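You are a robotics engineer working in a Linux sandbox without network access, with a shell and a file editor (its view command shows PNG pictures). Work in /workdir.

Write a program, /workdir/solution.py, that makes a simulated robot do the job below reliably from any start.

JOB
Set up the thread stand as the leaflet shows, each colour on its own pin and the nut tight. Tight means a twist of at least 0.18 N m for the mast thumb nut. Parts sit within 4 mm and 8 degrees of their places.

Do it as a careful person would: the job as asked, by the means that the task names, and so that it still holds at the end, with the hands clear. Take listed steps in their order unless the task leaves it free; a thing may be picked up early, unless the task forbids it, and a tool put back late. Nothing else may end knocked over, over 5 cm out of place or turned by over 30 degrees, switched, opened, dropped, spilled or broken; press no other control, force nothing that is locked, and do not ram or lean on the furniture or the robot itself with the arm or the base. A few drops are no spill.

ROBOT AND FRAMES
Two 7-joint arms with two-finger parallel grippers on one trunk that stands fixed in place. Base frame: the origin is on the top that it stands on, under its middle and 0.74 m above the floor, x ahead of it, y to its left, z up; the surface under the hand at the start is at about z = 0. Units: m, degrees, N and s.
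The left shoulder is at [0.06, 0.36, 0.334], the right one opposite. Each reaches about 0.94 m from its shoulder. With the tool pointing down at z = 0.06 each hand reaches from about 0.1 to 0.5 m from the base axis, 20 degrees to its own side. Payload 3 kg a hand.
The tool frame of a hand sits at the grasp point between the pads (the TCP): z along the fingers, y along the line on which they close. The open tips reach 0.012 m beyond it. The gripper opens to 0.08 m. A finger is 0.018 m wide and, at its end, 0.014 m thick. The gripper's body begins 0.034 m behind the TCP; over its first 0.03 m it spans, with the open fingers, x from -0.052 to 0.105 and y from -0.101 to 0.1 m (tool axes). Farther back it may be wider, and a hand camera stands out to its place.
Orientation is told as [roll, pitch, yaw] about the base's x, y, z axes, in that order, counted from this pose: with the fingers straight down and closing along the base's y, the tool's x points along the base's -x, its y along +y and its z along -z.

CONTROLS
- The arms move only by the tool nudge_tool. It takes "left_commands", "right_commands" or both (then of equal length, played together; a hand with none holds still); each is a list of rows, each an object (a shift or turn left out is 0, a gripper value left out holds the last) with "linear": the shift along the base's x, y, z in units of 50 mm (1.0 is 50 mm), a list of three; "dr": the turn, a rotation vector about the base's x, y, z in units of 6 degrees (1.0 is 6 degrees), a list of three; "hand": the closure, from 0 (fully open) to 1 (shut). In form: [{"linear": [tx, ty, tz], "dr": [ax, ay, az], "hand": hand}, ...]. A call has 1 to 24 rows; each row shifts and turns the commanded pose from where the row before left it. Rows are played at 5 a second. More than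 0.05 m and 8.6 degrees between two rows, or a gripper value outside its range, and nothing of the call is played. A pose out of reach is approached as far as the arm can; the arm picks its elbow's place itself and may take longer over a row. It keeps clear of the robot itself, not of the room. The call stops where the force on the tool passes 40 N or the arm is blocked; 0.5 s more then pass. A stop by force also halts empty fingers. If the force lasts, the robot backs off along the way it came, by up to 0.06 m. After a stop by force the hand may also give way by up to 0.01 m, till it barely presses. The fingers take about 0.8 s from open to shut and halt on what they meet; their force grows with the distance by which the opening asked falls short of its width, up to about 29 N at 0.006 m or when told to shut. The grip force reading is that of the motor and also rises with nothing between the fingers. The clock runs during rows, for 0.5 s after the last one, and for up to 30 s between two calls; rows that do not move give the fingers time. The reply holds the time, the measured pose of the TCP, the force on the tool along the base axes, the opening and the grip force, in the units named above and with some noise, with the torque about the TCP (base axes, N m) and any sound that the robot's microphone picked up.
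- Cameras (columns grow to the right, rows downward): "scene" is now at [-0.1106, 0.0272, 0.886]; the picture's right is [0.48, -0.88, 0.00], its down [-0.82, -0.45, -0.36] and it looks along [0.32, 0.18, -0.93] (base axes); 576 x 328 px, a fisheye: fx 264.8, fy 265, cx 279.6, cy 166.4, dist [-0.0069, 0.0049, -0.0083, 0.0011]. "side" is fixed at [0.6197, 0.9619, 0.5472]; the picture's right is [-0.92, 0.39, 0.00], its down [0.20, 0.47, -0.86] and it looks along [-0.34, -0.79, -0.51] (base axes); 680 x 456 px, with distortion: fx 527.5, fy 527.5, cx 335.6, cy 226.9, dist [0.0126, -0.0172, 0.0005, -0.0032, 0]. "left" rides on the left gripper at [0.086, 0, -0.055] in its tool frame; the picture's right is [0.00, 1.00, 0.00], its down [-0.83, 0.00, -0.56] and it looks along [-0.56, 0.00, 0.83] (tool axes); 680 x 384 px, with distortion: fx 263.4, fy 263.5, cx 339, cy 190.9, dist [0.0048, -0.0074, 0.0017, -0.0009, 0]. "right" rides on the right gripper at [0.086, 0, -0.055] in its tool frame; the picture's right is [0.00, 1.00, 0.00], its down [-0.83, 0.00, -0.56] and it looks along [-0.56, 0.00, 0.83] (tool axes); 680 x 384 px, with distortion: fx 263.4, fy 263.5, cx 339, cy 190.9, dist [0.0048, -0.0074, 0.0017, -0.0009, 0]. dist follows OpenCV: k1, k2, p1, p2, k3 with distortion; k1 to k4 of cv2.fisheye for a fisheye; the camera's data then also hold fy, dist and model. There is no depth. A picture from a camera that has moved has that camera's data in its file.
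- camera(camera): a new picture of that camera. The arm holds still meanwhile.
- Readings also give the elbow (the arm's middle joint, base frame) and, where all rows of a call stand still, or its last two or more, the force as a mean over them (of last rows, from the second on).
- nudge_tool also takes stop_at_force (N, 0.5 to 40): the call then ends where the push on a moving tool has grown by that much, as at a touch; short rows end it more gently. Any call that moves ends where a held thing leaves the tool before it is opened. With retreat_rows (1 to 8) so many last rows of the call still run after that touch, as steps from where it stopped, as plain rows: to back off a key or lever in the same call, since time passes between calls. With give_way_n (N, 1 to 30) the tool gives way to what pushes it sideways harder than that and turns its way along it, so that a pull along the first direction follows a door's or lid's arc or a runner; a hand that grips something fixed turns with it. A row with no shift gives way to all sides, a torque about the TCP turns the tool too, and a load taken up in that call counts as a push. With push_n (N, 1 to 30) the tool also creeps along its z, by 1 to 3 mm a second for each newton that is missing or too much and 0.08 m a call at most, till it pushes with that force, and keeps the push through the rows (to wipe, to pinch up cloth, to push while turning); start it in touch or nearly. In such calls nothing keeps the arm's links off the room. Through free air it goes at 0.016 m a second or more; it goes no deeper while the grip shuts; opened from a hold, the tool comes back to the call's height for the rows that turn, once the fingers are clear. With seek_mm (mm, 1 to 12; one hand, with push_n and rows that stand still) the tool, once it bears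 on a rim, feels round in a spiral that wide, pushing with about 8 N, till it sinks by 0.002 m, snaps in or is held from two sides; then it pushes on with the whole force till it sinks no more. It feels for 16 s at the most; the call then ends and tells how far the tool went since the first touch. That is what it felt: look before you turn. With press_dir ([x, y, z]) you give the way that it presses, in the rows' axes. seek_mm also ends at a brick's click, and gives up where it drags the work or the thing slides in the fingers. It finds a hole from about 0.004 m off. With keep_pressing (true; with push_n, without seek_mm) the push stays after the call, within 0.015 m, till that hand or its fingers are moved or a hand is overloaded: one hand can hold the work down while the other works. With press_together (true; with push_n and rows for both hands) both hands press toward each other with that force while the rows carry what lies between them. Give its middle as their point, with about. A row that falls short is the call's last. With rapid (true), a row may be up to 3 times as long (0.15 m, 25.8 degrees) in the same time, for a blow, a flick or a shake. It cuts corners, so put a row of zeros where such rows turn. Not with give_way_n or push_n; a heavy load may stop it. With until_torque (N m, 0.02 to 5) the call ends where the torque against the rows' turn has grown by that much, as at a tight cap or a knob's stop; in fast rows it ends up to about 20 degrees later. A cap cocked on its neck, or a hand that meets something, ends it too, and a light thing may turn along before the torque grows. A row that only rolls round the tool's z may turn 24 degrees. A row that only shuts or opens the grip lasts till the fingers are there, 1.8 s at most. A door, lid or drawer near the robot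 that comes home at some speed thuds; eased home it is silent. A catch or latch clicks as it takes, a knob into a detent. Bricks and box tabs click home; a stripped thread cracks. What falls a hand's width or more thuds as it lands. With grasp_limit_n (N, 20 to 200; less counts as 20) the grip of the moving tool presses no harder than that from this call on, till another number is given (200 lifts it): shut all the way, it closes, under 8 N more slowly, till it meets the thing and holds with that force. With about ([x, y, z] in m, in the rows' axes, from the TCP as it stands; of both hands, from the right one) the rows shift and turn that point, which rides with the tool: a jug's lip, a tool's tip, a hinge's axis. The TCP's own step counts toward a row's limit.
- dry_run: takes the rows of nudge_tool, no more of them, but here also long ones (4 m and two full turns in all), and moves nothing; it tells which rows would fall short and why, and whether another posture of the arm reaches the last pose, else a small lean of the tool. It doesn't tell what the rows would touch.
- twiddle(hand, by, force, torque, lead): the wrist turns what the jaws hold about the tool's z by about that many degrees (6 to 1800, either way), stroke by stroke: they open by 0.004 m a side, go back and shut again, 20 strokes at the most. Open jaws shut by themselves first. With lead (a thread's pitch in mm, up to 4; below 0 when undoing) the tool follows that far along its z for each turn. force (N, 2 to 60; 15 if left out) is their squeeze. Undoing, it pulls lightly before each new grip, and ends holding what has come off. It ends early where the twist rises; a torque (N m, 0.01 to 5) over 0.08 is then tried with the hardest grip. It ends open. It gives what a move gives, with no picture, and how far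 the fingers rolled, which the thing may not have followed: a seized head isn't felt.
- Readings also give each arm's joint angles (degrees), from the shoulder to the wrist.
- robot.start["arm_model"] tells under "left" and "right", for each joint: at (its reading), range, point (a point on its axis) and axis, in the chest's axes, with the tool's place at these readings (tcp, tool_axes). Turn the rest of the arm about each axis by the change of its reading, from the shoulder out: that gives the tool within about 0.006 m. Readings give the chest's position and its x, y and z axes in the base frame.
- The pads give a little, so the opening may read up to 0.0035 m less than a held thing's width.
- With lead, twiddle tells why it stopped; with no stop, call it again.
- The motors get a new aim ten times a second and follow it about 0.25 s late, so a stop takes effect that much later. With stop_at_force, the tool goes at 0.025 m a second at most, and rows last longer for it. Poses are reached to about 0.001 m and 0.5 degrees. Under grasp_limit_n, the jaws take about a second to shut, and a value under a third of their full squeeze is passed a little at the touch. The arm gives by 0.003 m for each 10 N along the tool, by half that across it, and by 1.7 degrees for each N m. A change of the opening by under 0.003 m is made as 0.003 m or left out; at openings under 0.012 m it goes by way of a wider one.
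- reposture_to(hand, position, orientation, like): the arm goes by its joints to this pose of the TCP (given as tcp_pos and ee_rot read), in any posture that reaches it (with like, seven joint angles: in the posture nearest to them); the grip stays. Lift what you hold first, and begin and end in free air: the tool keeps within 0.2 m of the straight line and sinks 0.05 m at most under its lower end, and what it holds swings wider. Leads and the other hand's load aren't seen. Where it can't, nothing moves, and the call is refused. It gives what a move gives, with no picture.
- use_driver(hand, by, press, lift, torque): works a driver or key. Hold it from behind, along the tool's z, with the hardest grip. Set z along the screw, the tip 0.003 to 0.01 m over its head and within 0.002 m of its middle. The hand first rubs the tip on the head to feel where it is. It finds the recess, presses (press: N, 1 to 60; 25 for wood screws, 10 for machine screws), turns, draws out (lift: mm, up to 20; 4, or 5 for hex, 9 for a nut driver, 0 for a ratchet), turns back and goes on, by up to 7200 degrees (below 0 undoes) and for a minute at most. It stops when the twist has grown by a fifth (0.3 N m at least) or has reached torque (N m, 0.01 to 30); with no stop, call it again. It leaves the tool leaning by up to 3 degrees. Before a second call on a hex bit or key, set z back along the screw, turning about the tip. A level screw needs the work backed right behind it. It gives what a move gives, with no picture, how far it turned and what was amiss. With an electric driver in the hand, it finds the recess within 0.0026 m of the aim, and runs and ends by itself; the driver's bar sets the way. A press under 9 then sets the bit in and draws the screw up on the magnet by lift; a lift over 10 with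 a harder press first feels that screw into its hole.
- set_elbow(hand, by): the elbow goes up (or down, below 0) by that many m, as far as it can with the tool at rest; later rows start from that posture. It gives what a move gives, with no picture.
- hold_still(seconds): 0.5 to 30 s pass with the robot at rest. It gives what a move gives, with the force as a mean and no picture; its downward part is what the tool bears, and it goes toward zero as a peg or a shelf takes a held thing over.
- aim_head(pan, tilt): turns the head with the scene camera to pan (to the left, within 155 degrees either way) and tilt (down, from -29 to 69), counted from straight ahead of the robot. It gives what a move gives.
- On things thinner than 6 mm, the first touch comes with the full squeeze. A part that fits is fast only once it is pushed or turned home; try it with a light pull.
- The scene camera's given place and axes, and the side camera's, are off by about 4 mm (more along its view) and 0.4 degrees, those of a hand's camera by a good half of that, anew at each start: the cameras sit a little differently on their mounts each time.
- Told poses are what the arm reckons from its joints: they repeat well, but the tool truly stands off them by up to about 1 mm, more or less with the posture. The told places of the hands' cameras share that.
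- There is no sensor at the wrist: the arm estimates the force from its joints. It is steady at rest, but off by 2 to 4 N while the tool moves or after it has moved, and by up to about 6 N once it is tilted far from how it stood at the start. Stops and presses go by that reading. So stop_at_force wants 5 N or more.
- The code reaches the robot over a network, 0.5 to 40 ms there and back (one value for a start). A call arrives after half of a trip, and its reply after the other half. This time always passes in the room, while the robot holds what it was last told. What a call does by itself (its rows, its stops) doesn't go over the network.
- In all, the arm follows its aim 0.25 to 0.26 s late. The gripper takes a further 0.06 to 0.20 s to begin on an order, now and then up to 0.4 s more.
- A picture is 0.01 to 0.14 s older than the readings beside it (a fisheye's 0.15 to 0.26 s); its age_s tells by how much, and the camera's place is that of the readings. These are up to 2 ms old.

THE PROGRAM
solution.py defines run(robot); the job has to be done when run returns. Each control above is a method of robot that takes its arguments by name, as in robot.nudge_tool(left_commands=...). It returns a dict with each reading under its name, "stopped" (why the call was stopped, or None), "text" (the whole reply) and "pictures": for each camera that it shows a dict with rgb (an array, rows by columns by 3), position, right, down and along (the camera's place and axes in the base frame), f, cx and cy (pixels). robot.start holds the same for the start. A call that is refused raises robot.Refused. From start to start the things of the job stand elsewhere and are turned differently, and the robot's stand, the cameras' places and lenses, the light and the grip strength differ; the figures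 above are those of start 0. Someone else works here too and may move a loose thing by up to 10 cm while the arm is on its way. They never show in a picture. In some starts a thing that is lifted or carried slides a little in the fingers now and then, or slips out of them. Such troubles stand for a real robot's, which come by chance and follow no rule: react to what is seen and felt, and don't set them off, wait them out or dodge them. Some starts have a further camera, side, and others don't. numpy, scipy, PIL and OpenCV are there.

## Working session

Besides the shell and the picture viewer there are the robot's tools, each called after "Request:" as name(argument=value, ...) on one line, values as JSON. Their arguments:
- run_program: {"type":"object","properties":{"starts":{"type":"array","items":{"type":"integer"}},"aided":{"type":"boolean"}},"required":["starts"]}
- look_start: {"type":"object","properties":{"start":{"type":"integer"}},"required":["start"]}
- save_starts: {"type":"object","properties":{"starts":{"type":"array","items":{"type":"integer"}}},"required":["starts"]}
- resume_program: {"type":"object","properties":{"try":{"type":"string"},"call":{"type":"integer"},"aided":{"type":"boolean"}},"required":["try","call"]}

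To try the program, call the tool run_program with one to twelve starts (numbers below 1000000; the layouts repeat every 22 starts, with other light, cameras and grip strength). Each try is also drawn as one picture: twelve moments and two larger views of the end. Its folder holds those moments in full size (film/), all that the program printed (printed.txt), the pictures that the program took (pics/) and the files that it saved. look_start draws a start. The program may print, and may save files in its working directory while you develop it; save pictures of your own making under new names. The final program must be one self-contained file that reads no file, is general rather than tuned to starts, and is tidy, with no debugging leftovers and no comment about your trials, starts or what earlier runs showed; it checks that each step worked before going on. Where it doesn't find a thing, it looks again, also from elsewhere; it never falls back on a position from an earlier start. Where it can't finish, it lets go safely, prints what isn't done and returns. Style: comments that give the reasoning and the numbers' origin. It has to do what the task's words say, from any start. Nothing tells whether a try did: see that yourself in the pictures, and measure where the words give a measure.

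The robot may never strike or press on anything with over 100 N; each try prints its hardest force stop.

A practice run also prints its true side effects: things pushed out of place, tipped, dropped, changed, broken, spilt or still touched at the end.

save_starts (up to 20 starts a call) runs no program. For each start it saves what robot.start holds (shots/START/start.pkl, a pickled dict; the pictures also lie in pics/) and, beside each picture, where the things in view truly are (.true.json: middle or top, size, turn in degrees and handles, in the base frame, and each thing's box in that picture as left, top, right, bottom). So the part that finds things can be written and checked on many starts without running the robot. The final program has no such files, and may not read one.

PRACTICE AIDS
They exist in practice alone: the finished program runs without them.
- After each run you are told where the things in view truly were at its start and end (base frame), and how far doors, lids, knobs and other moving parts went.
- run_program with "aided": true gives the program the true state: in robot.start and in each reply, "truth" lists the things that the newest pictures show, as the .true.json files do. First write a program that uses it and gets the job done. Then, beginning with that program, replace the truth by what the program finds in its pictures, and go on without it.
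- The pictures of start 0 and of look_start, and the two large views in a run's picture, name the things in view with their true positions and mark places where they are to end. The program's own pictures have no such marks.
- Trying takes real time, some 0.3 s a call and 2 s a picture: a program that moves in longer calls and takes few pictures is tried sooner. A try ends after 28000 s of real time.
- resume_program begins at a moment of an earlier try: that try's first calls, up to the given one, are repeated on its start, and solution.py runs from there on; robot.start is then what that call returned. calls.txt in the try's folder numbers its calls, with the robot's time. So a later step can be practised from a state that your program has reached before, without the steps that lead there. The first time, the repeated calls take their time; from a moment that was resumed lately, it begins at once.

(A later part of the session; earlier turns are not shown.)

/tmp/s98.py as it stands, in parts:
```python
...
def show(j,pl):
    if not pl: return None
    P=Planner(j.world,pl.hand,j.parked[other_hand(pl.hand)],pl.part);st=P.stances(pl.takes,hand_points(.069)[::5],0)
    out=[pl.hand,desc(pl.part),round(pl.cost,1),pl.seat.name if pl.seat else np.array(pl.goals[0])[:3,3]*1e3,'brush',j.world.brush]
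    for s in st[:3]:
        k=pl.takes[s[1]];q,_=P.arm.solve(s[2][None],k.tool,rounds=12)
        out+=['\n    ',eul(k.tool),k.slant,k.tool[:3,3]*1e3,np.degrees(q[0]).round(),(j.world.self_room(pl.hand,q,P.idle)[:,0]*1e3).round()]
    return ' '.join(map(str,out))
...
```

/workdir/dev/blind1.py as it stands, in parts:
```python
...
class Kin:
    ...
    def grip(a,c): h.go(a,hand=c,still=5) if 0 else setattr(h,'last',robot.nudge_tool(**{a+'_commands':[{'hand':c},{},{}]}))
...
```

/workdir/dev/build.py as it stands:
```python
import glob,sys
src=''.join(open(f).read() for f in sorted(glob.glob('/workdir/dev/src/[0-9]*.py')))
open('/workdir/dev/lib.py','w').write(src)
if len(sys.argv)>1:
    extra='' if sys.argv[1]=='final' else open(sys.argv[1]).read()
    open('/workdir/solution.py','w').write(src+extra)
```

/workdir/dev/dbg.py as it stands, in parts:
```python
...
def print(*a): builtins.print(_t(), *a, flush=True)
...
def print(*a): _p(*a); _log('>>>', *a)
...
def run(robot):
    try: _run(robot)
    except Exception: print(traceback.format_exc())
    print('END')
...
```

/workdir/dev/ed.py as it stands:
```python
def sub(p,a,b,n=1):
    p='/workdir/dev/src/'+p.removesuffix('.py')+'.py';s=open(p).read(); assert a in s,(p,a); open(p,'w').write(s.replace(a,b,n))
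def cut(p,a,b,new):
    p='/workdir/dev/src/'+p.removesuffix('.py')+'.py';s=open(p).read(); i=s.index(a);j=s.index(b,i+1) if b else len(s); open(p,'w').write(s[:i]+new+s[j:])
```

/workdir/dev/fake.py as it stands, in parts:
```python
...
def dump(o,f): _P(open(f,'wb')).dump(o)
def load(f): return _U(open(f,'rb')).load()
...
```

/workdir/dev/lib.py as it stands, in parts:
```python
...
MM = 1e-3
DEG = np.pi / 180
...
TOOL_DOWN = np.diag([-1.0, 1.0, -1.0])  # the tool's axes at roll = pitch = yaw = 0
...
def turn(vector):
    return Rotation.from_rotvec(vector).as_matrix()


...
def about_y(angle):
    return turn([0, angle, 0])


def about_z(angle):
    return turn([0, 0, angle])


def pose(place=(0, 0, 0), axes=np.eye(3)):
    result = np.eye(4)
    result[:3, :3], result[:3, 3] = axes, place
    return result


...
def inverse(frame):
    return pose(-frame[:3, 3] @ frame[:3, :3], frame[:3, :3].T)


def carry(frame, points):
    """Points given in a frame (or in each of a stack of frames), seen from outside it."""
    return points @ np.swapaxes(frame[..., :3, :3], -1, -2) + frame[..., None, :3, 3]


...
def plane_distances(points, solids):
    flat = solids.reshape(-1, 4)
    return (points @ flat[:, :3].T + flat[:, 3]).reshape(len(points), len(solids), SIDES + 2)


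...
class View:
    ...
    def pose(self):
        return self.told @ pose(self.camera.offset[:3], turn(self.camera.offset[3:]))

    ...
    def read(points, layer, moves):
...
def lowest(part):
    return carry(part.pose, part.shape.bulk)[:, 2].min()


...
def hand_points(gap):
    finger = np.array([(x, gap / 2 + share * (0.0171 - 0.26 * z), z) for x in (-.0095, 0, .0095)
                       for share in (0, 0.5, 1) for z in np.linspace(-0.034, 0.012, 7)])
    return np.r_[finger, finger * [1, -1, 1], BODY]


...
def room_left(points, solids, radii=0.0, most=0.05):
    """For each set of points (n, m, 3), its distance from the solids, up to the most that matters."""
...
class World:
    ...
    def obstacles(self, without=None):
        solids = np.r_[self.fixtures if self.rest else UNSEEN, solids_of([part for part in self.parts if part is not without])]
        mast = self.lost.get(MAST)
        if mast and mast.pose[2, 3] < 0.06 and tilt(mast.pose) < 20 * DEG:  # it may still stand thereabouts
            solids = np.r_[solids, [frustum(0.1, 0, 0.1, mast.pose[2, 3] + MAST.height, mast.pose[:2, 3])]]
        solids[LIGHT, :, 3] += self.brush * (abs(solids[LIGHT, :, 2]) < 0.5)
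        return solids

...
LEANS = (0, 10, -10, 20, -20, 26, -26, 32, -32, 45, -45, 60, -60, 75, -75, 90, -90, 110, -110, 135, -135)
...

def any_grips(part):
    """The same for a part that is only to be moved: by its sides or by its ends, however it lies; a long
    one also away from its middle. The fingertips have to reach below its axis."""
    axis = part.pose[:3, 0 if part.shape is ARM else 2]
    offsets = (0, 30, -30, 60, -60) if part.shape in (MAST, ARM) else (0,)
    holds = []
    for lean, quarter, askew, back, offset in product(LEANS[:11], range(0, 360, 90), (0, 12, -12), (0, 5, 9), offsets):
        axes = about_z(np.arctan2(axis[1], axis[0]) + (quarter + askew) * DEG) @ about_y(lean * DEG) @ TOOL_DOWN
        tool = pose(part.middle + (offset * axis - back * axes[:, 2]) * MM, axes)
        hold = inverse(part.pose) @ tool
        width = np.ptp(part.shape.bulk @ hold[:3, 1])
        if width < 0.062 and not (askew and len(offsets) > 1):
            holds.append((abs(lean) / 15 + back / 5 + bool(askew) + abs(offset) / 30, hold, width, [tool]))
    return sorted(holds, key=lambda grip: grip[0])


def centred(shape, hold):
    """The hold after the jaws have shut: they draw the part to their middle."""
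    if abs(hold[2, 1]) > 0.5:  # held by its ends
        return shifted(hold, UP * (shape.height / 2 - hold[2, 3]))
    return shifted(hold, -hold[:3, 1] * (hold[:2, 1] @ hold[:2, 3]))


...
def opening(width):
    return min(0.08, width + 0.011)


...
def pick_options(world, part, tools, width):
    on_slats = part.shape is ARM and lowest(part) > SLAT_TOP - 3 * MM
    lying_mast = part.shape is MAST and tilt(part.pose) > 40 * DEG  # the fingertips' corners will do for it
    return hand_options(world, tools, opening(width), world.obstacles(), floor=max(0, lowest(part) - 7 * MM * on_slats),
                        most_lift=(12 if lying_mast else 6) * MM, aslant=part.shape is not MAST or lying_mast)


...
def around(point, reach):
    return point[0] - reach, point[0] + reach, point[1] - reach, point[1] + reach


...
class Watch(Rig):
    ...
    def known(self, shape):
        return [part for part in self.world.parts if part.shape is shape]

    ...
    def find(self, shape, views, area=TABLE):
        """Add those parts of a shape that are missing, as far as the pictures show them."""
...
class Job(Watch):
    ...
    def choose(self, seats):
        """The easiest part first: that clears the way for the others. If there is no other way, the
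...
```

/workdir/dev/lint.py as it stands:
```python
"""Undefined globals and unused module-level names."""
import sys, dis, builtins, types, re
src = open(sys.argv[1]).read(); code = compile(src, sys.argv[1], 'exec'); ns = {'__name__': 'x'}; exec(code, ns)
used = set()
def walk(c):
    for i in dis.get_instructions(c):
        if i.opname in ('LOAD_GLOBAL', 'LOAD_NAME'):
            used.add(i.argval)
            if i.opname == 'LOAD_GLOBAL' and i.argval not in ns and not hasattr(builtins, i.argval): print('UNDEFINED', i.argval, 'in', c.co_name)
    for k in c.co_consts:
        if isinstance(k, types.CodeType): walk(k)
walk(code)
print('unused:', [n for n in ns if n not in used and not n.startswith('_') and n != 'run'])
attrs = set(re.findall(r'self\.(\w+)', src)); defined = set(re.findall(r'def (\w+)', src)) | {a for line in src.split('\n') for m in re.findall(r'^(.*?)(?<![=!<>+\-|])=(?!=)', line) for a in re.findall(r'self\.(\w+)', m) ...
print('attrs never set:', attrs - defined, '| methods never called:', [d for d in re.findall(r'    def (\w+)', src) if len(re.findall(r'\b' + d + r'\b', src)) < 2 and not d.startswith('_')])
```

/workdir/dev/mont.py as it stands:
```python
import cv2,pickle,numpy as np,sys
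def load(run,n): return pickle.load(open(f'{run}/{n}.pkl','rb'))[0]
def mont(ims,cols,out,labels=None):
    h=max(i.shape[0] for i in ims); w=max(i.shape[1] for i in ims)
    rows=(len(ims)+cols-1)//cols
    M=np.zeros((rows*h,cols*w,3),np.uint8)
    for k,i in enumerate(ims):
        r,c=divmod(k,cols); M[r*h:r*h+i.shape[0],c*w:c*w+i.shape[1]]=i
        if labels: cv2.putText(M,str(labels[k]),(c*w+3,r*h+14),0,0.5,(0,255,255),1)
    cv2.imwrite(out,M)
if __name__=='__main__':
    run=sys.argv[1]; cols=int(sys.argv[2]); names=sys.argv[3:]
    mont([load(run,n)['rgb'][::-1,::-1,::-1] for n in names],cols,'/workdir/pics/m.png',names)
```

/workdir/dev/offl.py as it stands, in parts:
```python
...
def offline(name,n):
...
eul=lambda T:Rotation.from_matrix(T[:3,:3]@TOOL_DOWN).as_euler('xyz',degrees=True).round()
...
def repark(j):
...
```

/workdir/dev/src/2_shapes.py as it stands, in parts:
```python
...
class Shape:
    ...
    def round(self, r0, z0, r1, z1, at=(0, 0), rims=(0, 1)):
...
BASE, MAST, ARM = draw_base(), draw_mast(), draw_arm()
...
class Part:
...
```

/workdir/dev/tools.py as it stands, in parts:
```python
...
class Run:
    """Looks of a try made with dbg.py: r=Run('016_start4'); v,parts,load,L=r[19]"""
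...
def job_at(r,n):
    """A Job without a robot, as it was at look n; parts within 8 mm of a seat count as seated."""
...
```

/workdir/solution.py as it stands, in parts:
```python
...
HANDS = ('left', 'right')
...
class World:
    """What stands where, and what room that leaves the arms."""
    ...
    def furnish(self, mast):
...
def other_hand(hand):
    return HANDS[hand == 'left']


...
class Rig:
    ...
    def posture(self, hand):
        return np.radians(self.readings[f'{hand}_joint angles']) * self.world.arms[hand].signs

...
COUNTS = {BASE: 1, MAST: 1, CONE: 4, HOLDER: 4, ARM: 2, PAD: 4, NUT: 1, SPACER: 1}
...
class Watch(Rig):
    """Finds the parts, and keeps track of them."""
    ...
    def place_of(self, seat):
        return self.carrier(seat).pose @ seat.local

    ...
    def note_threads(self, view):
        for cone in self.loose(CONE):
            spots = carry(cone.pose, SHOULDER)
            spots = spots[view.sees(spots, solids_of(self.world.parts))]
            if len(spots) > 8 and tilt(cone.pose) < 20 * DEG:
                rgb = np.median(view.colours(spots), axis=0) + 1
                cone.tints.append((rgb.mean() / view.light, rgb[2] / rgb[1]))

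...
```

```bash
cd /workdir/dev; export OMP_NUM_THREADS=1; cat > /tmp/m3.py <<'EOF'
exec(open('offl.py').read())
r,j=offline('039_start176',95);repark(j)
m=Part(MAST,None)
import os
if os.path.exists('/tmp/mast176.pkl'): m.pose=pickle.load(open('/tmp/mast176.pkl','rb'));j.world.parts.append(m)
else:
    vs=[r[n][0] for n in (92,93,94)];j.find(MAST,vs,around([.45,0],.2));m=j.known(MAST)[0];pickle.dump(m.pose,open('/tmp/mast176.pkl','wb'))
seat=[s for s in j.seats if s.shape is MAST]
print(m.pose, lowest(m), m.middle*1e3)
H=any_grips(m);print(len(H))
for c,hold,w,tools in H:
    o=pick_options(j.world,m,tools,w)
    T=tools[0];pts=carry(T,hand_points(opening(w)))
    S=j.world.obstacles();d=plane_distances(pts,S).max(axis=2).min(axis=0)
    if c<2.7: print(round(c,1),hold[:3,3]*1e3,eul(T),round(w*1e3),len(o),'lift',(2*MM-min(room_left(pts[None],j.world.floors)[0],pts[:,2].min()-max(0,lowest(m))))*1e3//1,'room',(d.min()*1e3).round(),d.argmin(),len(S))
EOF
PYTHONPATH=$PYTHONPATH:. python3 /tmp/m3.py
```

```text
park left [460. 640. 280.] [ 35.  -6.   0. 134.  -0.  52.  35.]
park right [ 440. -560.  280.] [-28. -17.  -0. 145.  -0.  52. -28.]
[[ 0.1 -1.  -0.2  0.5]
 [-0.  -0.2  1.  -0. ]
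 [-1.  -0.1 -0.1  0. ]
 [ 0.   0.   0.   1. ]] 0.0003159465575675001 [472.7  95.8  11.2]
330
0.0 [ -0.   0. 110.] [  0.   0. 102.] 15 0 lift 3.0 room -15.0 36 50
0.0 [ -0.   0. 110.] [  0.   0. -78.] 15 0 lift 3.0 room -15.0 36 50
0.7 [ -0.   0. 110.] [  0.  10. 102.] 15 0 lift 4.0 room -15.0 36 50
0.7 [ -0.   0. 110.] [  0.  10. -78.] 15 0 lift 4.0 room -14.0 36 50
0.7 [ -0.   0. 110.] [  0. -10. 102.] 15 0 lift 4.0 room -14.0 36 50
0.7 [ -0.   0. 110.] [ -0. -10. -78.] 15 0 lift 4.0 room -15.0 36 50
1.0 [ -0.   0. 140.] [  0.   0. 102.] 15 0 lift 4.0 room -15.0 36 50
1.0 [ 0. -0. 80.] [  0.   0. 102.] 15 0 lift 1.0 room -15.0 4 50
1.0 [ -5.   -0.4 109.7] [  0.   0. 102.] 15 0 lift -2.0 room -14.0 36 50
1.0 [ -0.   0. 140.] [  0.   0. -78.] 15 0 lift 4.0 room -15.0 36 50
1.0 [ 0. -0. 80.] [  0.   0. -78.] 15 0 lift 1.0 room -15.0 4 50
1.0 [ -5.   -0.4 109.7] [  0.   0. -78.] 15 0 lift -2.0 room -14.0 36 50
1.3 [ -0.   0. 110.] [  0.  20. 102.] 15 0 lift 5.0 room -15.0 36 50
1.3 [ -0.   0. 110.] [  0.  20. -78.] 15 0 lift 5.0 room -17.0 4 50
1.3 [ -0.   0. 110.] [ -0. -20. 102.] 15 0 lift 5.0 room -17.0 4 50
1.3 [ -0.   0. 110.] [  0. -20. -78.] 15 0 lift 5.0 room -15.0 36 50
1.7 [ -0.   0. 140.] [  0.  10. 102.] 15 0 lift 6.0 room -15.0 36 50
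1.7 [ 0. -0. 80.] [  0.  10. 102.] 15 0 lift 2.0 room -12.0 4 50
1.7 [ -4.9  -0.4 110.6] [  0.  10. 102.] 15 0 lift -1.0 room -14.0 36 50
1.7 [ -0.   0. 140.] [  0.  10. -78.] 15 0 lift 6.0 room -15.0 36 50
1.7 [ 0. -0. 80.] [  0.  10. -78.] 15 0 lift 2.0 room -18.0 4 50
1.7 [ -4.9  -0.4 108.9] [  0.  10. -78.] 15 0 lift -1.0 room -14.0 36 50
1.7 [ -0.   0. 140.] [  0. -10. 102.] 15 0 lift 6.0 room -15.0 36 50
1.7 [ 0. -0. 80.] [  0. -10. 102.] 15 0 lift 2.0 room -18.0 4 50
1.7 [ -4.9  -0.4 108.9] [  0. -10. 102.] 15 0 lift -1.0 room -14.0 36 50
1.7 [ -0.   0. 140.] [ -0. -10. -78.] 15 0 lift 6.0 room -15.0 36 50
1.7 [ 0. -0. 80.] [ -0. -10. -78.] 15 0 lift 2.0 room -12.0 4 50
1.7 [ -4.9  -0.4 110.6] [ -0. -10. -78.] 15 0 lift -1.0 room -14.0 36 50
1.7 [ -0.   0. 110.] [  0.  26. 102.] 15 0 lift 6.0 room -14.0 36 50
1.7 [ -0.   0. 110.] [  0.  26. -78.] 15 0 lift 6.0 room -19.0 4 50
1.7 [ -0.   0. 110.] [ -0. -26. 102.] 15 0 lift 6.0 room -19.0 4 50
1.7 [ -0.   0. 110.] [ -0. -26. -78.] 15 0 lift 6.0 room -14.0 36 50
1.8 [ -9.   -0.7 109.5] [  0.   0. 102.] 15 0 lift -6.0 room -14.0 36 50
1.8 [ -9.   -0.7 109.5] [  0.   0. -78.] 15 0 lift -6.0 room -14.0 36 50
2.0 [  0.  -0. 170.] [  0.   0. 102.] 15 0 lift 6.0 room -4.0 12 50
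2.0 [-0. -0. 50.] [  0.   0. 102.] 15 0 lift 4.0 room -19.0 4 50
2.0 [ -5.   -0.4 139.7] [  0.   0. 102.] 15 0 lift -1.0 room -14.0 36 50
2.0 [-5.  -0.4 79.7] [  0.   0. 102.] 15 0 lift -4.0 room -12.0 4 50
2.0 [  0.  -0. 170.] [  0.   0. -78.] 15 0 lift 6.0 room -4.0 12 50
2.0 [-0. -0. 50.] [  0.   0. -78.] 15 0 lift 4.0 room -19.0 4 50
2.0 [ -5.   -0.4 139.7] [  0.   0. -78.] 15 0 lift -1.0 room -14.0 36 50
2.0 [-5.  -0.4 79.7] [  0.   0. -78.] 15 0 lift -4.0 room -12.0 4 50
2.1 [ -0.   0. 110.] [ -0.  32. 102.] 15 0 lift 6.0 room -15.0 36 50
2.1 [ -0.   0. 110.] [  0.  32. -78.] 15 0 lift 6.0 room -21.0 4 50
2.1 [ -0.   0. 110.] [  0. -32. 102.] 15 0 lift 10.0 room -21.0 4 50
2.1 [ -0.   0. 110.] [  0. -32. -78.] 15 0 lift 6.0 room -15.0 36 50
2.3 [ -0.   0. 140.] [  0.  20. 102.] 15 0 lift 7.0 room -11.0 36 50
2.3 [ 0. -0. 80.] [  0.  20. 102.] 15 0 lift 3.0 room -10.0 36 50
2.3 [ -4.8  -0.4 111.5] [  0.  20. 102.] 15 0 lift 0.0 room -14.0 36 50
2.3 [ -0.   0. 140.] [  0.  20. -78.] 15 0 lift 7.0 room -15.0 36 50
2.3 [ 0. -0. 80.] [  0.  20. -78.] 15 0 lift 3.0 room -21.0 4 50
2.3 [ -4.6  -0.3 108. ] [  0.  20. -78.] 15 0 lift 0.0 room -15.0 4 50
2.3 [ -0.   0. 140.] [ -0. -20. 102.] 15 0 lift 7.0 room -15.0 36 50
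2.3 [ 0. -0. 80.] [ -0. -20. 102.] 15 0 lift 3.0 room -21.0 4 50
2.3 [ -4.6  -0.3 108. ] [ -0. -20. 102.] 15 0 lift 0.0 room -15.0 4 50
2.3 [ -0.   0. 140.] [  0. -20. -78.] 15 0 lift 7.0 room -11.0 36 50
2.3 [ 0. -0. 80.] [  0. -20. -78.] 15 0 lift 3.0 room -10.0 36 50
2.3 [ -4.8  -0.4 111.5] [  0. -20. -78.] 15 0 lift 0.0 room -14.0 36 50
2.5 [ -8.9  -0.7 111.1] [  0.  10. 102.] 15 0 lift -5.0 room -14.0 36 50
2.5 [ -8.7  -0.7 108. ] [  0.  10. -78.] 15 0 lift -5.0 room -13.0 36 50
2.5 [ -8.7  -0.7 108. ] [  0. -10. 102.] 15 0 lift -5.0 room -13.0 36 50
2.5 [ -8.9  -0.7 111.1] [ -0. -10. -78.] 15 0 lift -5.0 room -14.0 36 50
2.7 [  0.  -0. 170.] [  0.  10. 102.] 15 0 lift 7.0 room -6.0 12 50
2.7 [-0. -0. 50.] [  0.  10. 102.] 15 0 lift 5.0 room -16.0 4 50
2.7 [ -4.9  -0.4 140.6] [  0.  10. 102.] 15 0 lift 1.0 room -14.0 36 50
2.7 [-4.9 -0.4 80.6] [  0.  10. 102.] 15 0 lift -2.0 room -9.0 4 50
2.7 [  0.  -0. 170.] [  0.  10. -78.] 15 0 lift 7.0 room -5.0 12 50
2.7 [-0. -0. 50.] [  0.  10. -78.] 15 0 lift 1.0 room -22.0 4 50
2.7 [ -4.9  -0.4 138.9] [  0.  10. -78.] 15 0 lift 1.0 room -15.0 36 50
2.7 [-4.9 -0.4 78.9] [  0.  10. -78.] 15 0 lift -2.0 room -16.0 4 50
2.7 [  0.  -0. 170.] [  0. -10. 102.] 15 0 lift 7.0 room -5.0 12 50
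2.7 [-0. -0. 50.] [  0. -10. 102.] 15 0 lift 1.0 room -22.0 4 50
2.7 [ -4.9  -0.4 138.9] [  0. -10. 102.] 15 0 lift 1.0 room -15.0 36 50
2.7 [-4.9 -0.4 78.9] [  0. -10. 102.] 15 0 lift -2.0 room -16.0 4 50
2.7 [  0.  -0. 170.] [ -0. -10. -78.] 15 0 lift 7.0 room -6.0 12 50
2.7 [-0. -0. 50.] [ -0. -10. -78.] 15 0 lift 5.0 room -16.0 4 50
2.7 [ -4.9  -0.4 140.6] [ -0. -10. -78.] 15 0 lift 1.0 room -14.0 36 50
2.7 [-4.9 -0.4 80.6] [ -0. -10. -78.] 15 0 lift -2.0 room -9.0 4 50
```

```bash
cd /workdir/dev; export OMP_NUM_THREADS=1; python3 - <<'EOF'
from ed import *
cut('7_grips','def any_grips(part):','def centred(','''def any_grips(part):
    """The same for a part that is only to be moved: by its sides or by its ends, however it lies.
    A short one may be taken a little askew; a long one away from its middle, and with one end of
    the palm raised. The fingertips have to reach below its axis."""
    axis, holds = part.pose[:3, 0 if part.shape is ARM else 2], []
    ways = [(askew, 0, 0) for askew in (0, 12, -12)]
    if part.shape in (MAST, ARM):
        ways = list(product([0], (0, 14, -14), (0, 35, -35, 70, -70)))
    for lean, quarter, back, (askew, roll, offset) in product(LEANS[:11], range(0, 360, 90), (0, 5, 9), ways):
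        yaw = np.arctan2(axis[1], axis[0]) + (quarter + askew) * DEG
        axes = about_z(yaw) @ turn(np.array([roll * DEG, 0, 0])) @ about_y(lean * DEG) @ TOOL_DOWN
        tool = pose(part.middle + (offset * axis - back * axes[:, 2]) * MM, axes)
        hold = inverse(part.pose) @ tool
        width = np.ptp(part.shape.bulk @ hold[:3, 1])
        if width < 0.062:
            holds.append((abs(lean) / 15 + back / 5 + abs(offset) / 35 + bool(askew or roll), hold, width, [tool]))
    return sorted(holds, key=lambda grip: grip[0])


''')
EOF
python3 build.py; cat > /tmp/m4.py <<'EOF'
exec(open('/tmp/m3.py').read().split('H=any')[0])
t=time.time();H=any_grips(m);print(len(H))
for c,hold,w,tools in H:
    o=pick_options(j.world,m,tools,w)
    if o: print(round(c,1),hold[:3,3]*1e3,eul(tools[0]),round(w*1e3),len(o),o[0].cost)
print(time.time()-t)
try: pl=j.choose(seat);print(show(j,pl),time.time()-t)
except Exception as e: print('ERR',repr(e),time.time()-t)
EOF
PYTHONPATH=$PYTHONPATH:. python3 /tmp/m4.py | tail -40
```

```text
[[ 0.1 -1.  -0.2  0.5]
 [-0.  -0.2  1.  -0. ]
 [-1.  -0.1 -0.1  0. ]
 [ 0.   0.   0.   1. ]] 0.0003159465575675001 [472.7  95.8  11.2]
990
3.3 [-0.  0. 75.] [ 15.  19. -73.] 18 3 8.525877895237972
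3.3 [-0.  0. 75.] [-15. -19. 107.] 18 3 8.52587789523797
3.7 [-0. -0. 40.] [-14.  10. 100.] 18 3 7.6626650724886805
3.7 [-0. -0. 40.] [ 14. -10. -80.] 18 3 7.6626650724886805
4.0 [-4.9  0.8 39.7] [-14.   0. 102.] 18 3 5.158088982582354
4.0 [-4.9  0.8 39.7] [ 14.   0. -78.] 18 3 5.158088982582354
4.3 [-0. -0. 40.] [-15.  19.  97.] 18 3 7.19141915266059
4.3 [-0. -0. 40.] [ 15. -19. -83.] 18 3 7.19141915266059
4.7 [-4.9  0.8 40.6] [-14.  10. 100.] 18 3 5.09246566893631
4.7 [-4.8  0.8 38.9] [ 14.  10. -76.] 18 3 6.1490552840264225
4.7 [-4.8  0.8 38.9] [-14. -10. 104.] 18 3 6.1490552840264225
4.7 [-4.9  0.8 40.6] [ 14. -10. -80.] 18 3 5.09246566893631
4.7 [-0. -0. 40.] [-16.  25.  95.] 18 3 7.1531395523171675
4.7 [-0. -0. 40.] [ 16. -25. -85.] 18 3 7.1531395523171675
4.8 [-8.9  1.5 39.5] [-14.   0. 102.] 18 3 3.0763258582928725
4.8 [-8.9  1.5 39.5] [ 14.   0. -78.] 18 3 3.0763258582928725
5.1 [-0. -0. 40.] [-16.  31.  93.] 18 3 7.6640995527045765
5.3 [-4.7  0.8 41.5] [-15.  19.  97.] 18 3 5.28734703602498
5.3 [-4.7  0.8 41.5] [ 15. -19. -83.] 18 3 5.28734703602498
5.5 [-8.8  1.5 41.1] [-14.  10. 100.] 18 3 3.3679854432480374
5.5 [-8.6  1.5 38. ] [ 14.  10. -76.] 18 3 4.2856191756040385
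5.5 [-8.6  1.5 38. ] [-14. -10. 104.] 18 3 4.2856191756040385
5.5 [-8.8  1.5 41.1] [ 14. -10. -80.] 18 3 3.3679854432480374
5.7 [-4.5  0.7 42. ] [-16.  25.  95.] 18 3 5.668007116490289
5.7 [-4.5  0.7 42. ] [ 16. -25. -85.] 18 3 5.668007116490289
6.1 [-8.5  1.4 42.6] [-15.  19.  97.] 18 3 3.7680496605995453
6.1 [-8.5  1.4 42.6] [ 15. -19. -83.] 18 3 3.7680496605995453
6.1 [-4.3  0.7 42.4] [-16.  31.  93.] 18 3 6.941906351060199
6.5 [-8.2  1.3 43.5] [-16.  25.  95.] 18 3 3.8310584127445493
6.5 [-8.2  1.3 43.5] [ 16. -25. -85.] 18 3 3.8310584127445493
0.8456666469573975
left mast [495.5 -11.7  17.2] tilt 93.1 yaw -23.8 8.0 [504.5 -79.5  24.9] brush 0.0 
     [ 14.   0. -78.] [0. 0. 1.] [485.1  27.   28.5] [-52.  31.  14. 132.  23.  10.  15.] [277. 325. 326.  52.] 
     [ 14.   0. -78.] [0. 0. 1.] [485.1  27.   28.5] [-71.  35.  27. 132. -18.  10.  46.] [225. 283. 284.  52.] 
     [ 14.   0. -78.] [0. 0. 1.] [485.1  27.   28.5] [-77.  38.  31. 131. -31.  11.  56.] [210. 270. 274.  52.] 7.027306318283081
```

```bash
cd /workdir/dev; python3 build.py final; python3 lint.py lib.py
```

```text
unused: []
attrs never set: set() | methods never called: []
```

Request:
run_program(starts=[186,195])

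```text
start 186: the program ran to its end; ended at 1496 s after 710 calls; force stops 0; side effects: none; picture: runs/040_start186/film.png
truly, at the start (base frame, m): thread stand base middle [0.267, -0.055, 0.045], turned 180.0 degrees; cone pad middle [0.253, -0.212, 0.013], turned -90.0 degrees; cone holder middle [0.42, -0.21, 0.033], turned -90.0 degrees; overlock cone middle [0.378, 0.104, 0.067], turned 142.0 degrees; cone pad middle [0.217, -0.298, 0.013], turned 128.0 degrees; cone holder middle [0.415, -0.29, 0.033], turned -90.0 degrees; overlock cone middle [0.257, 0.24, 0.067], turned -156.0 degrees; cone pad middle [0.253, -0.388, 0.013], turned -90.0 degrees; cone holder middle [0.398, -0.375, 0.033], turned -117.0 degrees; overlock cone middle [0.089, 0.167, 0.059], turned 68.0 degrees; cone pad middle [0.337, -0.254, 0.013], turned -40.0 degrees; cone holder middle [0.485, -0.26, 0.033], turned -90.0 degrees; overlock cone middle [0.482, 0.201, 0.067], turned 22.0 degrees; square mast middle [0.483, -0.345, 0.118], turned -90.0 degrees; thread guide arm middle [0.32, 0.31, 0.018], turned 0.0 degrees; thread guide arm middle [0.32, 0.36, 0.018], turned 0.0 degrees
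truly, at the end (base frame, m): thread stand base middle [0.267, -0.055, 0.045], turned 180.0 degrees; cone pad middle [0.325, 0.004, 0.019], turned -70.0 degrees; cone holder middle [0.209, 0.003, 0.049], turned -40.0 degrees; overlock cone middle [0.325, -0.113, 0.083], turned 122.0 degrees; cone pad middle [0.326, -0.114, 0.019], turned 114.0 degrees; cone holder middle [0.325, 0.002, 0.049], turned -70.0 degrees; overlock cone middle [0.209, -0.112, 0.083], turned 65.0 degrees; cone pad middle [0.208, -0.112, 0.019], turned -61.0 degrees; cone holder middle [0.209, -0.113, 0.049], turned 22.0 degrees; overlock cone middle [0.326, 0.003, 0.083], turned 131.0 degrees; cone pad middle [0.209, 0.003, 0.019], turned 13.0 degrees; cone holder middle [0.325, -0.113, 0.049], turned -80.0 degrees; overlock cone middle [0.208, 0.004, 0.083], turned 53.0 degrees; square mast middle [0.267, -0.055, 0.124], turned -45.0 degrees; thread guide arm middle [0.267, -0.055, 0.193], turned -138.0 degrees; thread guide arm middle [0.267, -0.055, 0.217], turned -47.0 degrees
Once more: the holder has slipped out of the fingers.
Once more: the cone has slipped out of the fingers.
The thread stand is set up, and its nut is tight.

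start 195: the program ran to its end; ended at 1310 s after 620 calls; force stops 0; side effects: none; picture: runs/040_start195/film.png
truly, at the start (base frame, m): thread stand base middle [0.355, 0.0, 0.045], turned -90.0 degrees; cone pad middle [0.253, -0.162, 0.013], turned -90.0 degrees; cone holder middle [0.42, -0.16, 0.033], turned -90.0 degrees; overlock cone middle [0.391, 0.155, 0.067], turned 32.0 degrees; cone pad middle [0.214, -0.239, 0.013], turned -167.0 degrees; cone holder middle [0.391, -0.241, 0.033], turned -87.0 degrees; overlock cone middle [0.263, 0.268, 0.067], turned -90.0 degrees; cone pad middle [0.225, -0.366, 0.013], turned -104.0 degrees; cone holder middle [0.439, -0.348, 0.033], turned -61.0 degrees; overlock cone middle [0.134, 0.191, 0.059], turned 117.0 degrees; cone pad middle [0.34, -0.162, 0.013], turned -90.0 degrees; cone holder middle [0.496, -0.2, 0.033], turned -38.0 degrees; overlock cone middle [0.439, 0.294, 0.067], turned -34.0 degrees; square mast middle [0.483, -0.295, 0.118], turned -90.0 degrees; thread guide arm middle [0.32, 0.36, 0.018], turned 0.0 degrees; thread guide arm middle [0.32, 0.41, 0.018], turned 0.0 degrees
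truly, at the end (base frame, m): thread stand base middle [0.355, 0.0, 0.045], turned -90.0 degrees; cone pad middle [0.297, -0.058, 0.019], turned -80.0 degrees; cone holder middle [0.297, 0.058, 0.049], turned -60.0 degrees; overlock cone middle [0.413, 0.058, 0.083], turned 21.0 degrees; cone pad middle [0.413, 0.058, 0.019], turned 135.0 degrees; cone holder middle [0.297, -0.058, 0.049], turned -57.0 degrees; overlock cone middle [0.413, -0.057, 0.083], turned -130.0 degrees; cone pad middle [0.413, -0.058, 0.019], turned -150.0 degrees; cone holder middle [0.413, -0.057, 0.049], turned -21.0 degrees; overlock cone middle [0.297, 0.057, 0.083], turned -73.0 degrees; cone pad middle [0.297, 0.058, 0.019], turned -60.0 degrees; cone holder middle [0.414, 0.058, 0.049], turned 2.0 degrees; overlock cone middle [0.296, -0.058, 0.083], turned -154.0 degrees; square mast middle [0.355, 0.0, 0.124], turned -46.0 degrees; thread guide arm middle [0.355, 0.0, 0.217], turned 42.0 degrees; thread guide arm middle [0.355, 0.0, 0.193], turned -47.0 degrees
Once more: things have changed round a holder.
The thread stand is set up, and its nut is tight.
```

```bash
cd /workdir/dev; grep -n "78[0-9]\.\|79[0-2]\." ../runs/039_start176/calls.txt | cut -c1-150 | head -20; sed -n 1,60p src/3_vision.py
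```

```text
426:426 781.1 s nudge_tool
427:427 782.5 s reposture_to
428:428 784.2 s hold_still
429:429 785.7 s nudge_tool
430:430 787.4 s nudge_tool
431:431 789.7 s reposture_to
432:432 791.5 s reposture_to
433:433 791.5 s camera
# -------------------------------------------------------------------- vision

BINS = 8  # directions of an edge that the search tells apart


class Camera:
    """A hand camera. It sits a few mm off its told place; that offset is fitted on the base."""

    def __init__(self):
        self.offset = np.zeros(6)
        self.maps, self.gains = None, None


class View:
    """A picture from a hand camera, freed of its distortion."""

    def __init__(self, picture, camera, tool, gap):
        self.camera, self.tool = camera, tool
        self.focal = np.array([picture['f'], picture.get('fy', picture['f'])])
        self.centre = np.array([picture['cx'], picture['cy']])
        self.size = np.array(picture['rgb'].shape[1::-1])
        if camera.maps is None:
            lens = np.array([[self.focal[0], 0, self.centre[0]], [0, self.focal[1], self.centre[1]], [0, 0, 1]])
            model = cv2.fisheye if 'fisheye' in picture.get('model', '') else cv2
            camera.maps = model.initUndistortRectifyMap(
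                lens, np.array(picture.get('dist', [0.0] * 5)), np.eye(3), lens,
                tuple(map(int, self.size)), cv2.CV_32FC1)
        flat = cv2.remap(picture['rgb'].astype(np.float32), *camera.maps, cv2.INTER_CUBIC,
                         borderMode=cv2.BORDER_REPLICATE)
        if camera.gains is None:  # the first picture is mostly grey table: that gives the colour cast
            colours = flat[::4, ::4].reshape(-1, 3)
            low, high = np.percentile(colours.sum(axis=1), (50, 90))
            grey = np.median(colours[(colours.sum(axis=1) >= low) & (colours.sum(axis=1) <= high)], axis=0)
            camera.gains = grey.mean() / grey
        self.image = np.maximum(cv2.GaussianBlur(flat, (0, 0), 0.6), 0) * camera.gains
        self.grain = np.median(np.linalg.norm(self.image[::3, 1:] - self.image[::3, :-1], axis=2))
        self.light = np.percentile(self.image[::4, ::4].mean(axis=2), 80)  # about the table's level
        axes = turn(turn_of(np.c_[picture['right'], picture['down'], picture['along']]))
        self.told = pose(picture['position'], axes)
        self.screens = placed(finger_solids(gap), tool)  # what rides with the camera and blocks its view
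        self.layers = None

    @property
    def pose(self):
        return self.told @ pose(self.camera.offset[:3], turn(self.camera.offset[3:]))

    def clear_step(self, colours):
        """The change of colour over one pixel that is surely an edge, not grain or shading."""
        return 1 + 1.5 * self.grain + 0.025 * np.linalg.norm(colours, axis=-1)

    def pixels(self, local):
        return local[..., :2] / np.maximum(local[..., 2:], 1e-3) * self.focal + self.centre

    def inside(self, pixels):
        return ((pixels > 6) & (pixels < self.size - 7)).all(axis=-1)

    def sees(self, points, solids):
        frame = self.pose
        seen = self.inside(self.pixels(carry(inverse(frame), points)))
        if seen.any():
```

```bash
cd /workdir/dev; cat > mkres.py <<'EOF'
"""python3 mkres.py RUN LOOK HAND 'python code run on job j before do_step' -> solution.py that resumes with the state at that look"""
import sys,base64,subprocess
from tools import *
name,n,hand=sys.argv[1],int(sys.argv[2]),sys.argv[3];code=sys.argv[4] if len(sys.argv)>4 else ''
r=Run(name);s=int(r.dir.split('start')[-1]);st=pickle.load(open(f'/workdir/shots/{s%22}/start.pkl','rb'))
first=next(k for k in sorted(r.L) if any(a=='mast' for a,_,_ in r.L[k]['parts']))
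tints={}
j=job_at(r,first);j.hand=None
last=max(k for k in r.L if k<=n)
j=job_at(r,n)
for k in range(first,n):
    if r.L[k]['hand']=='left' or k<30:
        try: j.note_threads(r[k][0])
        except Exception as e: pass
state=dict(start={k:st[k] for k in ('arm_model','chest position','chest axes')},mast=[p for a,p,_ in r.L[first]['parts'] if a=='mast'][0],
  parts=[(p.shape.name,p.pose,p.tints,p is j.load) for p in j.world.parts],hand=hand,hold=r.L[n]['hold'],
  cams={h:[(l['offset'],l['gains']) for k,l in r.L.items() if l['hand']==h][-1] for h in HANDS})
extra=open('dbg.py').read()+f'''
import base64
_S = pickle.loads(base64.b64decode({base64.b64encode(pickle.dumps(state))!r}))
_SH = {{s.name: s for s in COUNTS}}
def _resume(j):
    j.hand = _S['hand']; j.world.furnish(Part(MAST, _S['mast'])); j.overviews = 1
    for h in HANDS: j.cameras[h].offset, j.cameras[h].gains = _S['cams'][h]
    for a, p, t, load in _S['parts']:
        q = Part(_SH[a], p); q.tints = t; q.score = .8; j.world.parts.append(q)
        if load: j.load = q; j.hold = j.grasp = j._h0 = _S['hold']; j.width = j.gap
    for s in j.seats:
        if j.known(s.carrier):
            s.part = next((p for p in j.known(s.shape) if p is not j.load and np.linalg.norm((p.pose - j.place_of(s))[:3, 3]) < .008), None)
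    j.parked[other_hand(j.hand)] = j.posture(other_hand(j.hand))
    exec({code!r})
Watch.survey = _resume
_winit = World.__init__
World.__init__ = lambda s, start: _winit(s, dict(_S['start'], **{{k: start[k] for k in _S['start'] if k in start}}))
'''
open('/tmp/res_extra.py','w').write(extra);subprocess.run(['python3','build.py','/tmp/res_extra.py'])
EOF
OMP_NUM_THREADS=1 python3 mkres.py 039_start176 91 right "m=j.known(MAST)[0]; m.pose=pose([.4485,-.005,.15]); j.world.forget(m)"; tail -c 1200 ../solution.py | head -30
```

```text
vuMP5R0lGKGlIwFcmlnaHSUaFhoW0sAhZRoXYeUUpQoSwFLBoWUaGKMAmY4lImIh5RSlChLA2hmTk5OSv////9K/////0sAdJRiiUMwT4exLMATVz8xJKU0S7Iav/I/waPxAHG/GynUyA4wRD8OzRRK8g1ov3AmIufHz1O/lHSUYmhYaFtLAIWUaF2HlFKUKEsBSwOFlGhijAJmNJSJiIeUUpQoSwNoZk5OTkr/////Sv////9LAHSUYolDDD35YD/Y5nQ/8bacP5R0lGKGlHV1Lg=='))
_SH = {s.name: s for s in COUNTS}
def _resume(j):
    j.hand = _S['hand']; j.world.furnish(Part(MAST, _S['mast'])); j.overviews = 1
    for h in HANDS: j.cameras[h].offset, j.cameras[h].gains = _S['cams'][h]
    for a, p, t, load in _S['parts']:
        q = Part(_SH[a], p); q.tints = t; q.score = .8; j.world.parts.append(q)
        if load: j.load = q; j.hold = j.grasp = j._h0 = _S['hold']; j.width = j.gap
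    for s in j.seats:
        if j.known(s.carrier):
            s.part = next((p for p in j.known(s.shape) if p is not j.load and np.linalg.norm((p.pose - j.place_of(s))[:3, 3]) < .008), None)
    j.parked[other_hand(j.hand)] = j.posture(other_hand(j.hand))
    exec('m=j.known(MAST)[0]; m.pose=pose([.4485,-.005,.15]); j.world.forget(m)')
Watch.survey = _resume
_winit = World.__init__
World.__init__ = lambda s, start: _winit(s, dict(_S['start'], **{k: start[k] for k in _S['start'] if k in start}))
```

Request:
resume_program(try="039_start176", call=429)

```text
start 176: the program ran to its end; ended at 1898 s after 525 calls; force stops 0; side effects: none; picture: runs/041_start176/film.png
truly, at the start (base frame, m): thread stand base middle [0.348, 0.154, 0.045], turned -88.0 degrees; cone pad middle [0.229, -0.007, 0.013], turned 28.0 degrees; cone holder middle [0.42, -0.01, 0.033], turned -90.0 degrees; overlock cone middle [0.345, 0.332, 0.067], turned -94.0 degrees; cone pad middle [0.253, -0.1, 0.013], turned -90.0 degrees; cone holder middle [0.415, -0.09, 0.033], turned -90.0 degrees; overlock cone middle [0.296, 0.424, 0.067], turned 9.0 degrees; cone pad middle [0.138, -0.19, 0.005], turned -128.0 degrees; cone holder middle [0.466, -0.197, 0.033], turned -143.0 degrees; overlock cone middle [0.252, 0.338, 0.067], turned -94.0 degrees; cone pad middle [0.34, -0.012, 0.013], turned -90.0 degrees; cone holder middle [0.485, -0.06, 0.033], turned -90.0 degrees; overlock cone middle [0.402, 0.424, 0.067], turned -72.0 degrees; square mast middle [0.483, -0.145, 0.118], turned -90.0 degrees; thread guide arm middle [0.321, 0.522, 0.018], turned -4.0 degrees; thread guide arm middle [0.324, 0.572, 0.018], turned -4.0 degrees
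truly, at the end (base frame, m): thread stand base middle [0.349, 0.156, 0.045], turned -87.0 degrees; cone pad middle [0.294, 0.094, 0.019], turned 33.0 degrees; cone holder middle [0.293, 0.095, 0.049], turned -68.0 degrees; overlock cone middle [0.404, 0.216, 0.083], turned -62.0 degrees; cone pad middle [0.404, 0.216, 0.019], turned -87.0 degrees; cone holder middle [0.289, 0.211, 0.049], turned -117.0 degrees; overlock cone middle [0.409, 0.101, 0.083], turned -49.0 degrees; cone pad middle [0.41, 0.1, 0.019], turned -64.0 degrees; cone holder middle [0.41, 0.099, 0.049], turned -108.0 degrees; overlock cone middle [0.287, 0.211, 0.083], turned 118.0 degrees; cone pad middle [0.288, 0.21, 0.019], turned -67.0 degrees; cone holder middle [0.404, 0.216, 0.049], turned -67.0 degrees; overlock cone middle [0.295, 0.095, 0.083], turned -69.0 degrees; square mast middle [0.349, 0.156, 0.124], turned -44.0 degrees; thread guide arm middle [0.349, 0.156, 0.193], turned -47.0 degrees; thread guide arm middle [0.349, 0.155, 0.217], turned -131.0 degrees
[ 870.4   17 c35 p7] Once more: things have changed round a mast.
[ 923.0   18 c63 p12] The mast has met the rim of its seat.
[ 930.4   18 c69 p13] The mast has met the rim of its seat.
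[ 937.8   18 c75 p14] The mast has met the rim of its seat.
[ 944.9   18 c81 p15] The mast has met the rim of its seat.
[ 952.0   18 c87 p16] The mast has met the rim of its seat.
[ 963.8   18 c96 p17] The mast has met the rim of its seat.
[ 971.4   18 c102 p18] The mast has met the rim of its seat.
[ 972.8   18 c103 p18] Once more: the mast does not go on.
[ 972.8   18 c103 p18] Once more: the right arm finds no way there.
[ 972.8   18 c103 p18] Once more: the right arm finds no way there.
[ 972.8   18 c103 p18] Elsewhere: the right arm finds no way there.
[ 972.8   18 c103 p18] Elsewhere: the right arm finds no way there.
[ 972.8   18 c103 p18] Elsewhere: the right arm finds no way there.
[ 972.8   18 c103 p18] Elsewhere: the right arm finds no way there.
[ 972.8   18 c103 p18] Elsewhere: the right arm finds no way there.
[ 972.8   18 c103 p18] Elsewhere: the right arm finds no way there.
[ 972.8   18 c103 p18] Elsewhere: the right arm finds no way there.
[ 972.8   18 c103 p18] Elsewhere: the right arm finds no way there.
[ 972.8   18 c103 p18] Elsewhere: the right arm finds no way there.
[ 972.8   18 c103 p18] Elsewhere: the right arm finds no way there.
[ 972.8   18 c103 p18] Elsewhere: the right arm finds no way there.
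[ 972.8   18 c103 p18] Elsewhere: the right arm finds no way there.
[1014.1   19 c123 p21] Once more: things have changed round a mast.
[1043.1   19 c136 p23] Once more: the mast has slipped out of the fingers.
[1080.8   29 c154 p28] Once more: things have changed round a mast.
[1128.4   30 c177 p32] The mast has met the rim of its seat.
[1140.8   30 c189 p35] The mast has met the rim of its seat.
[1426.4   66 c330 p60] Once more: the guide arm has slipped out of the fingers.
[1897.6   80 c495 p91] The thread stand is set up, and its nut is tight.
[1897.6   80 c495 p91] END
```

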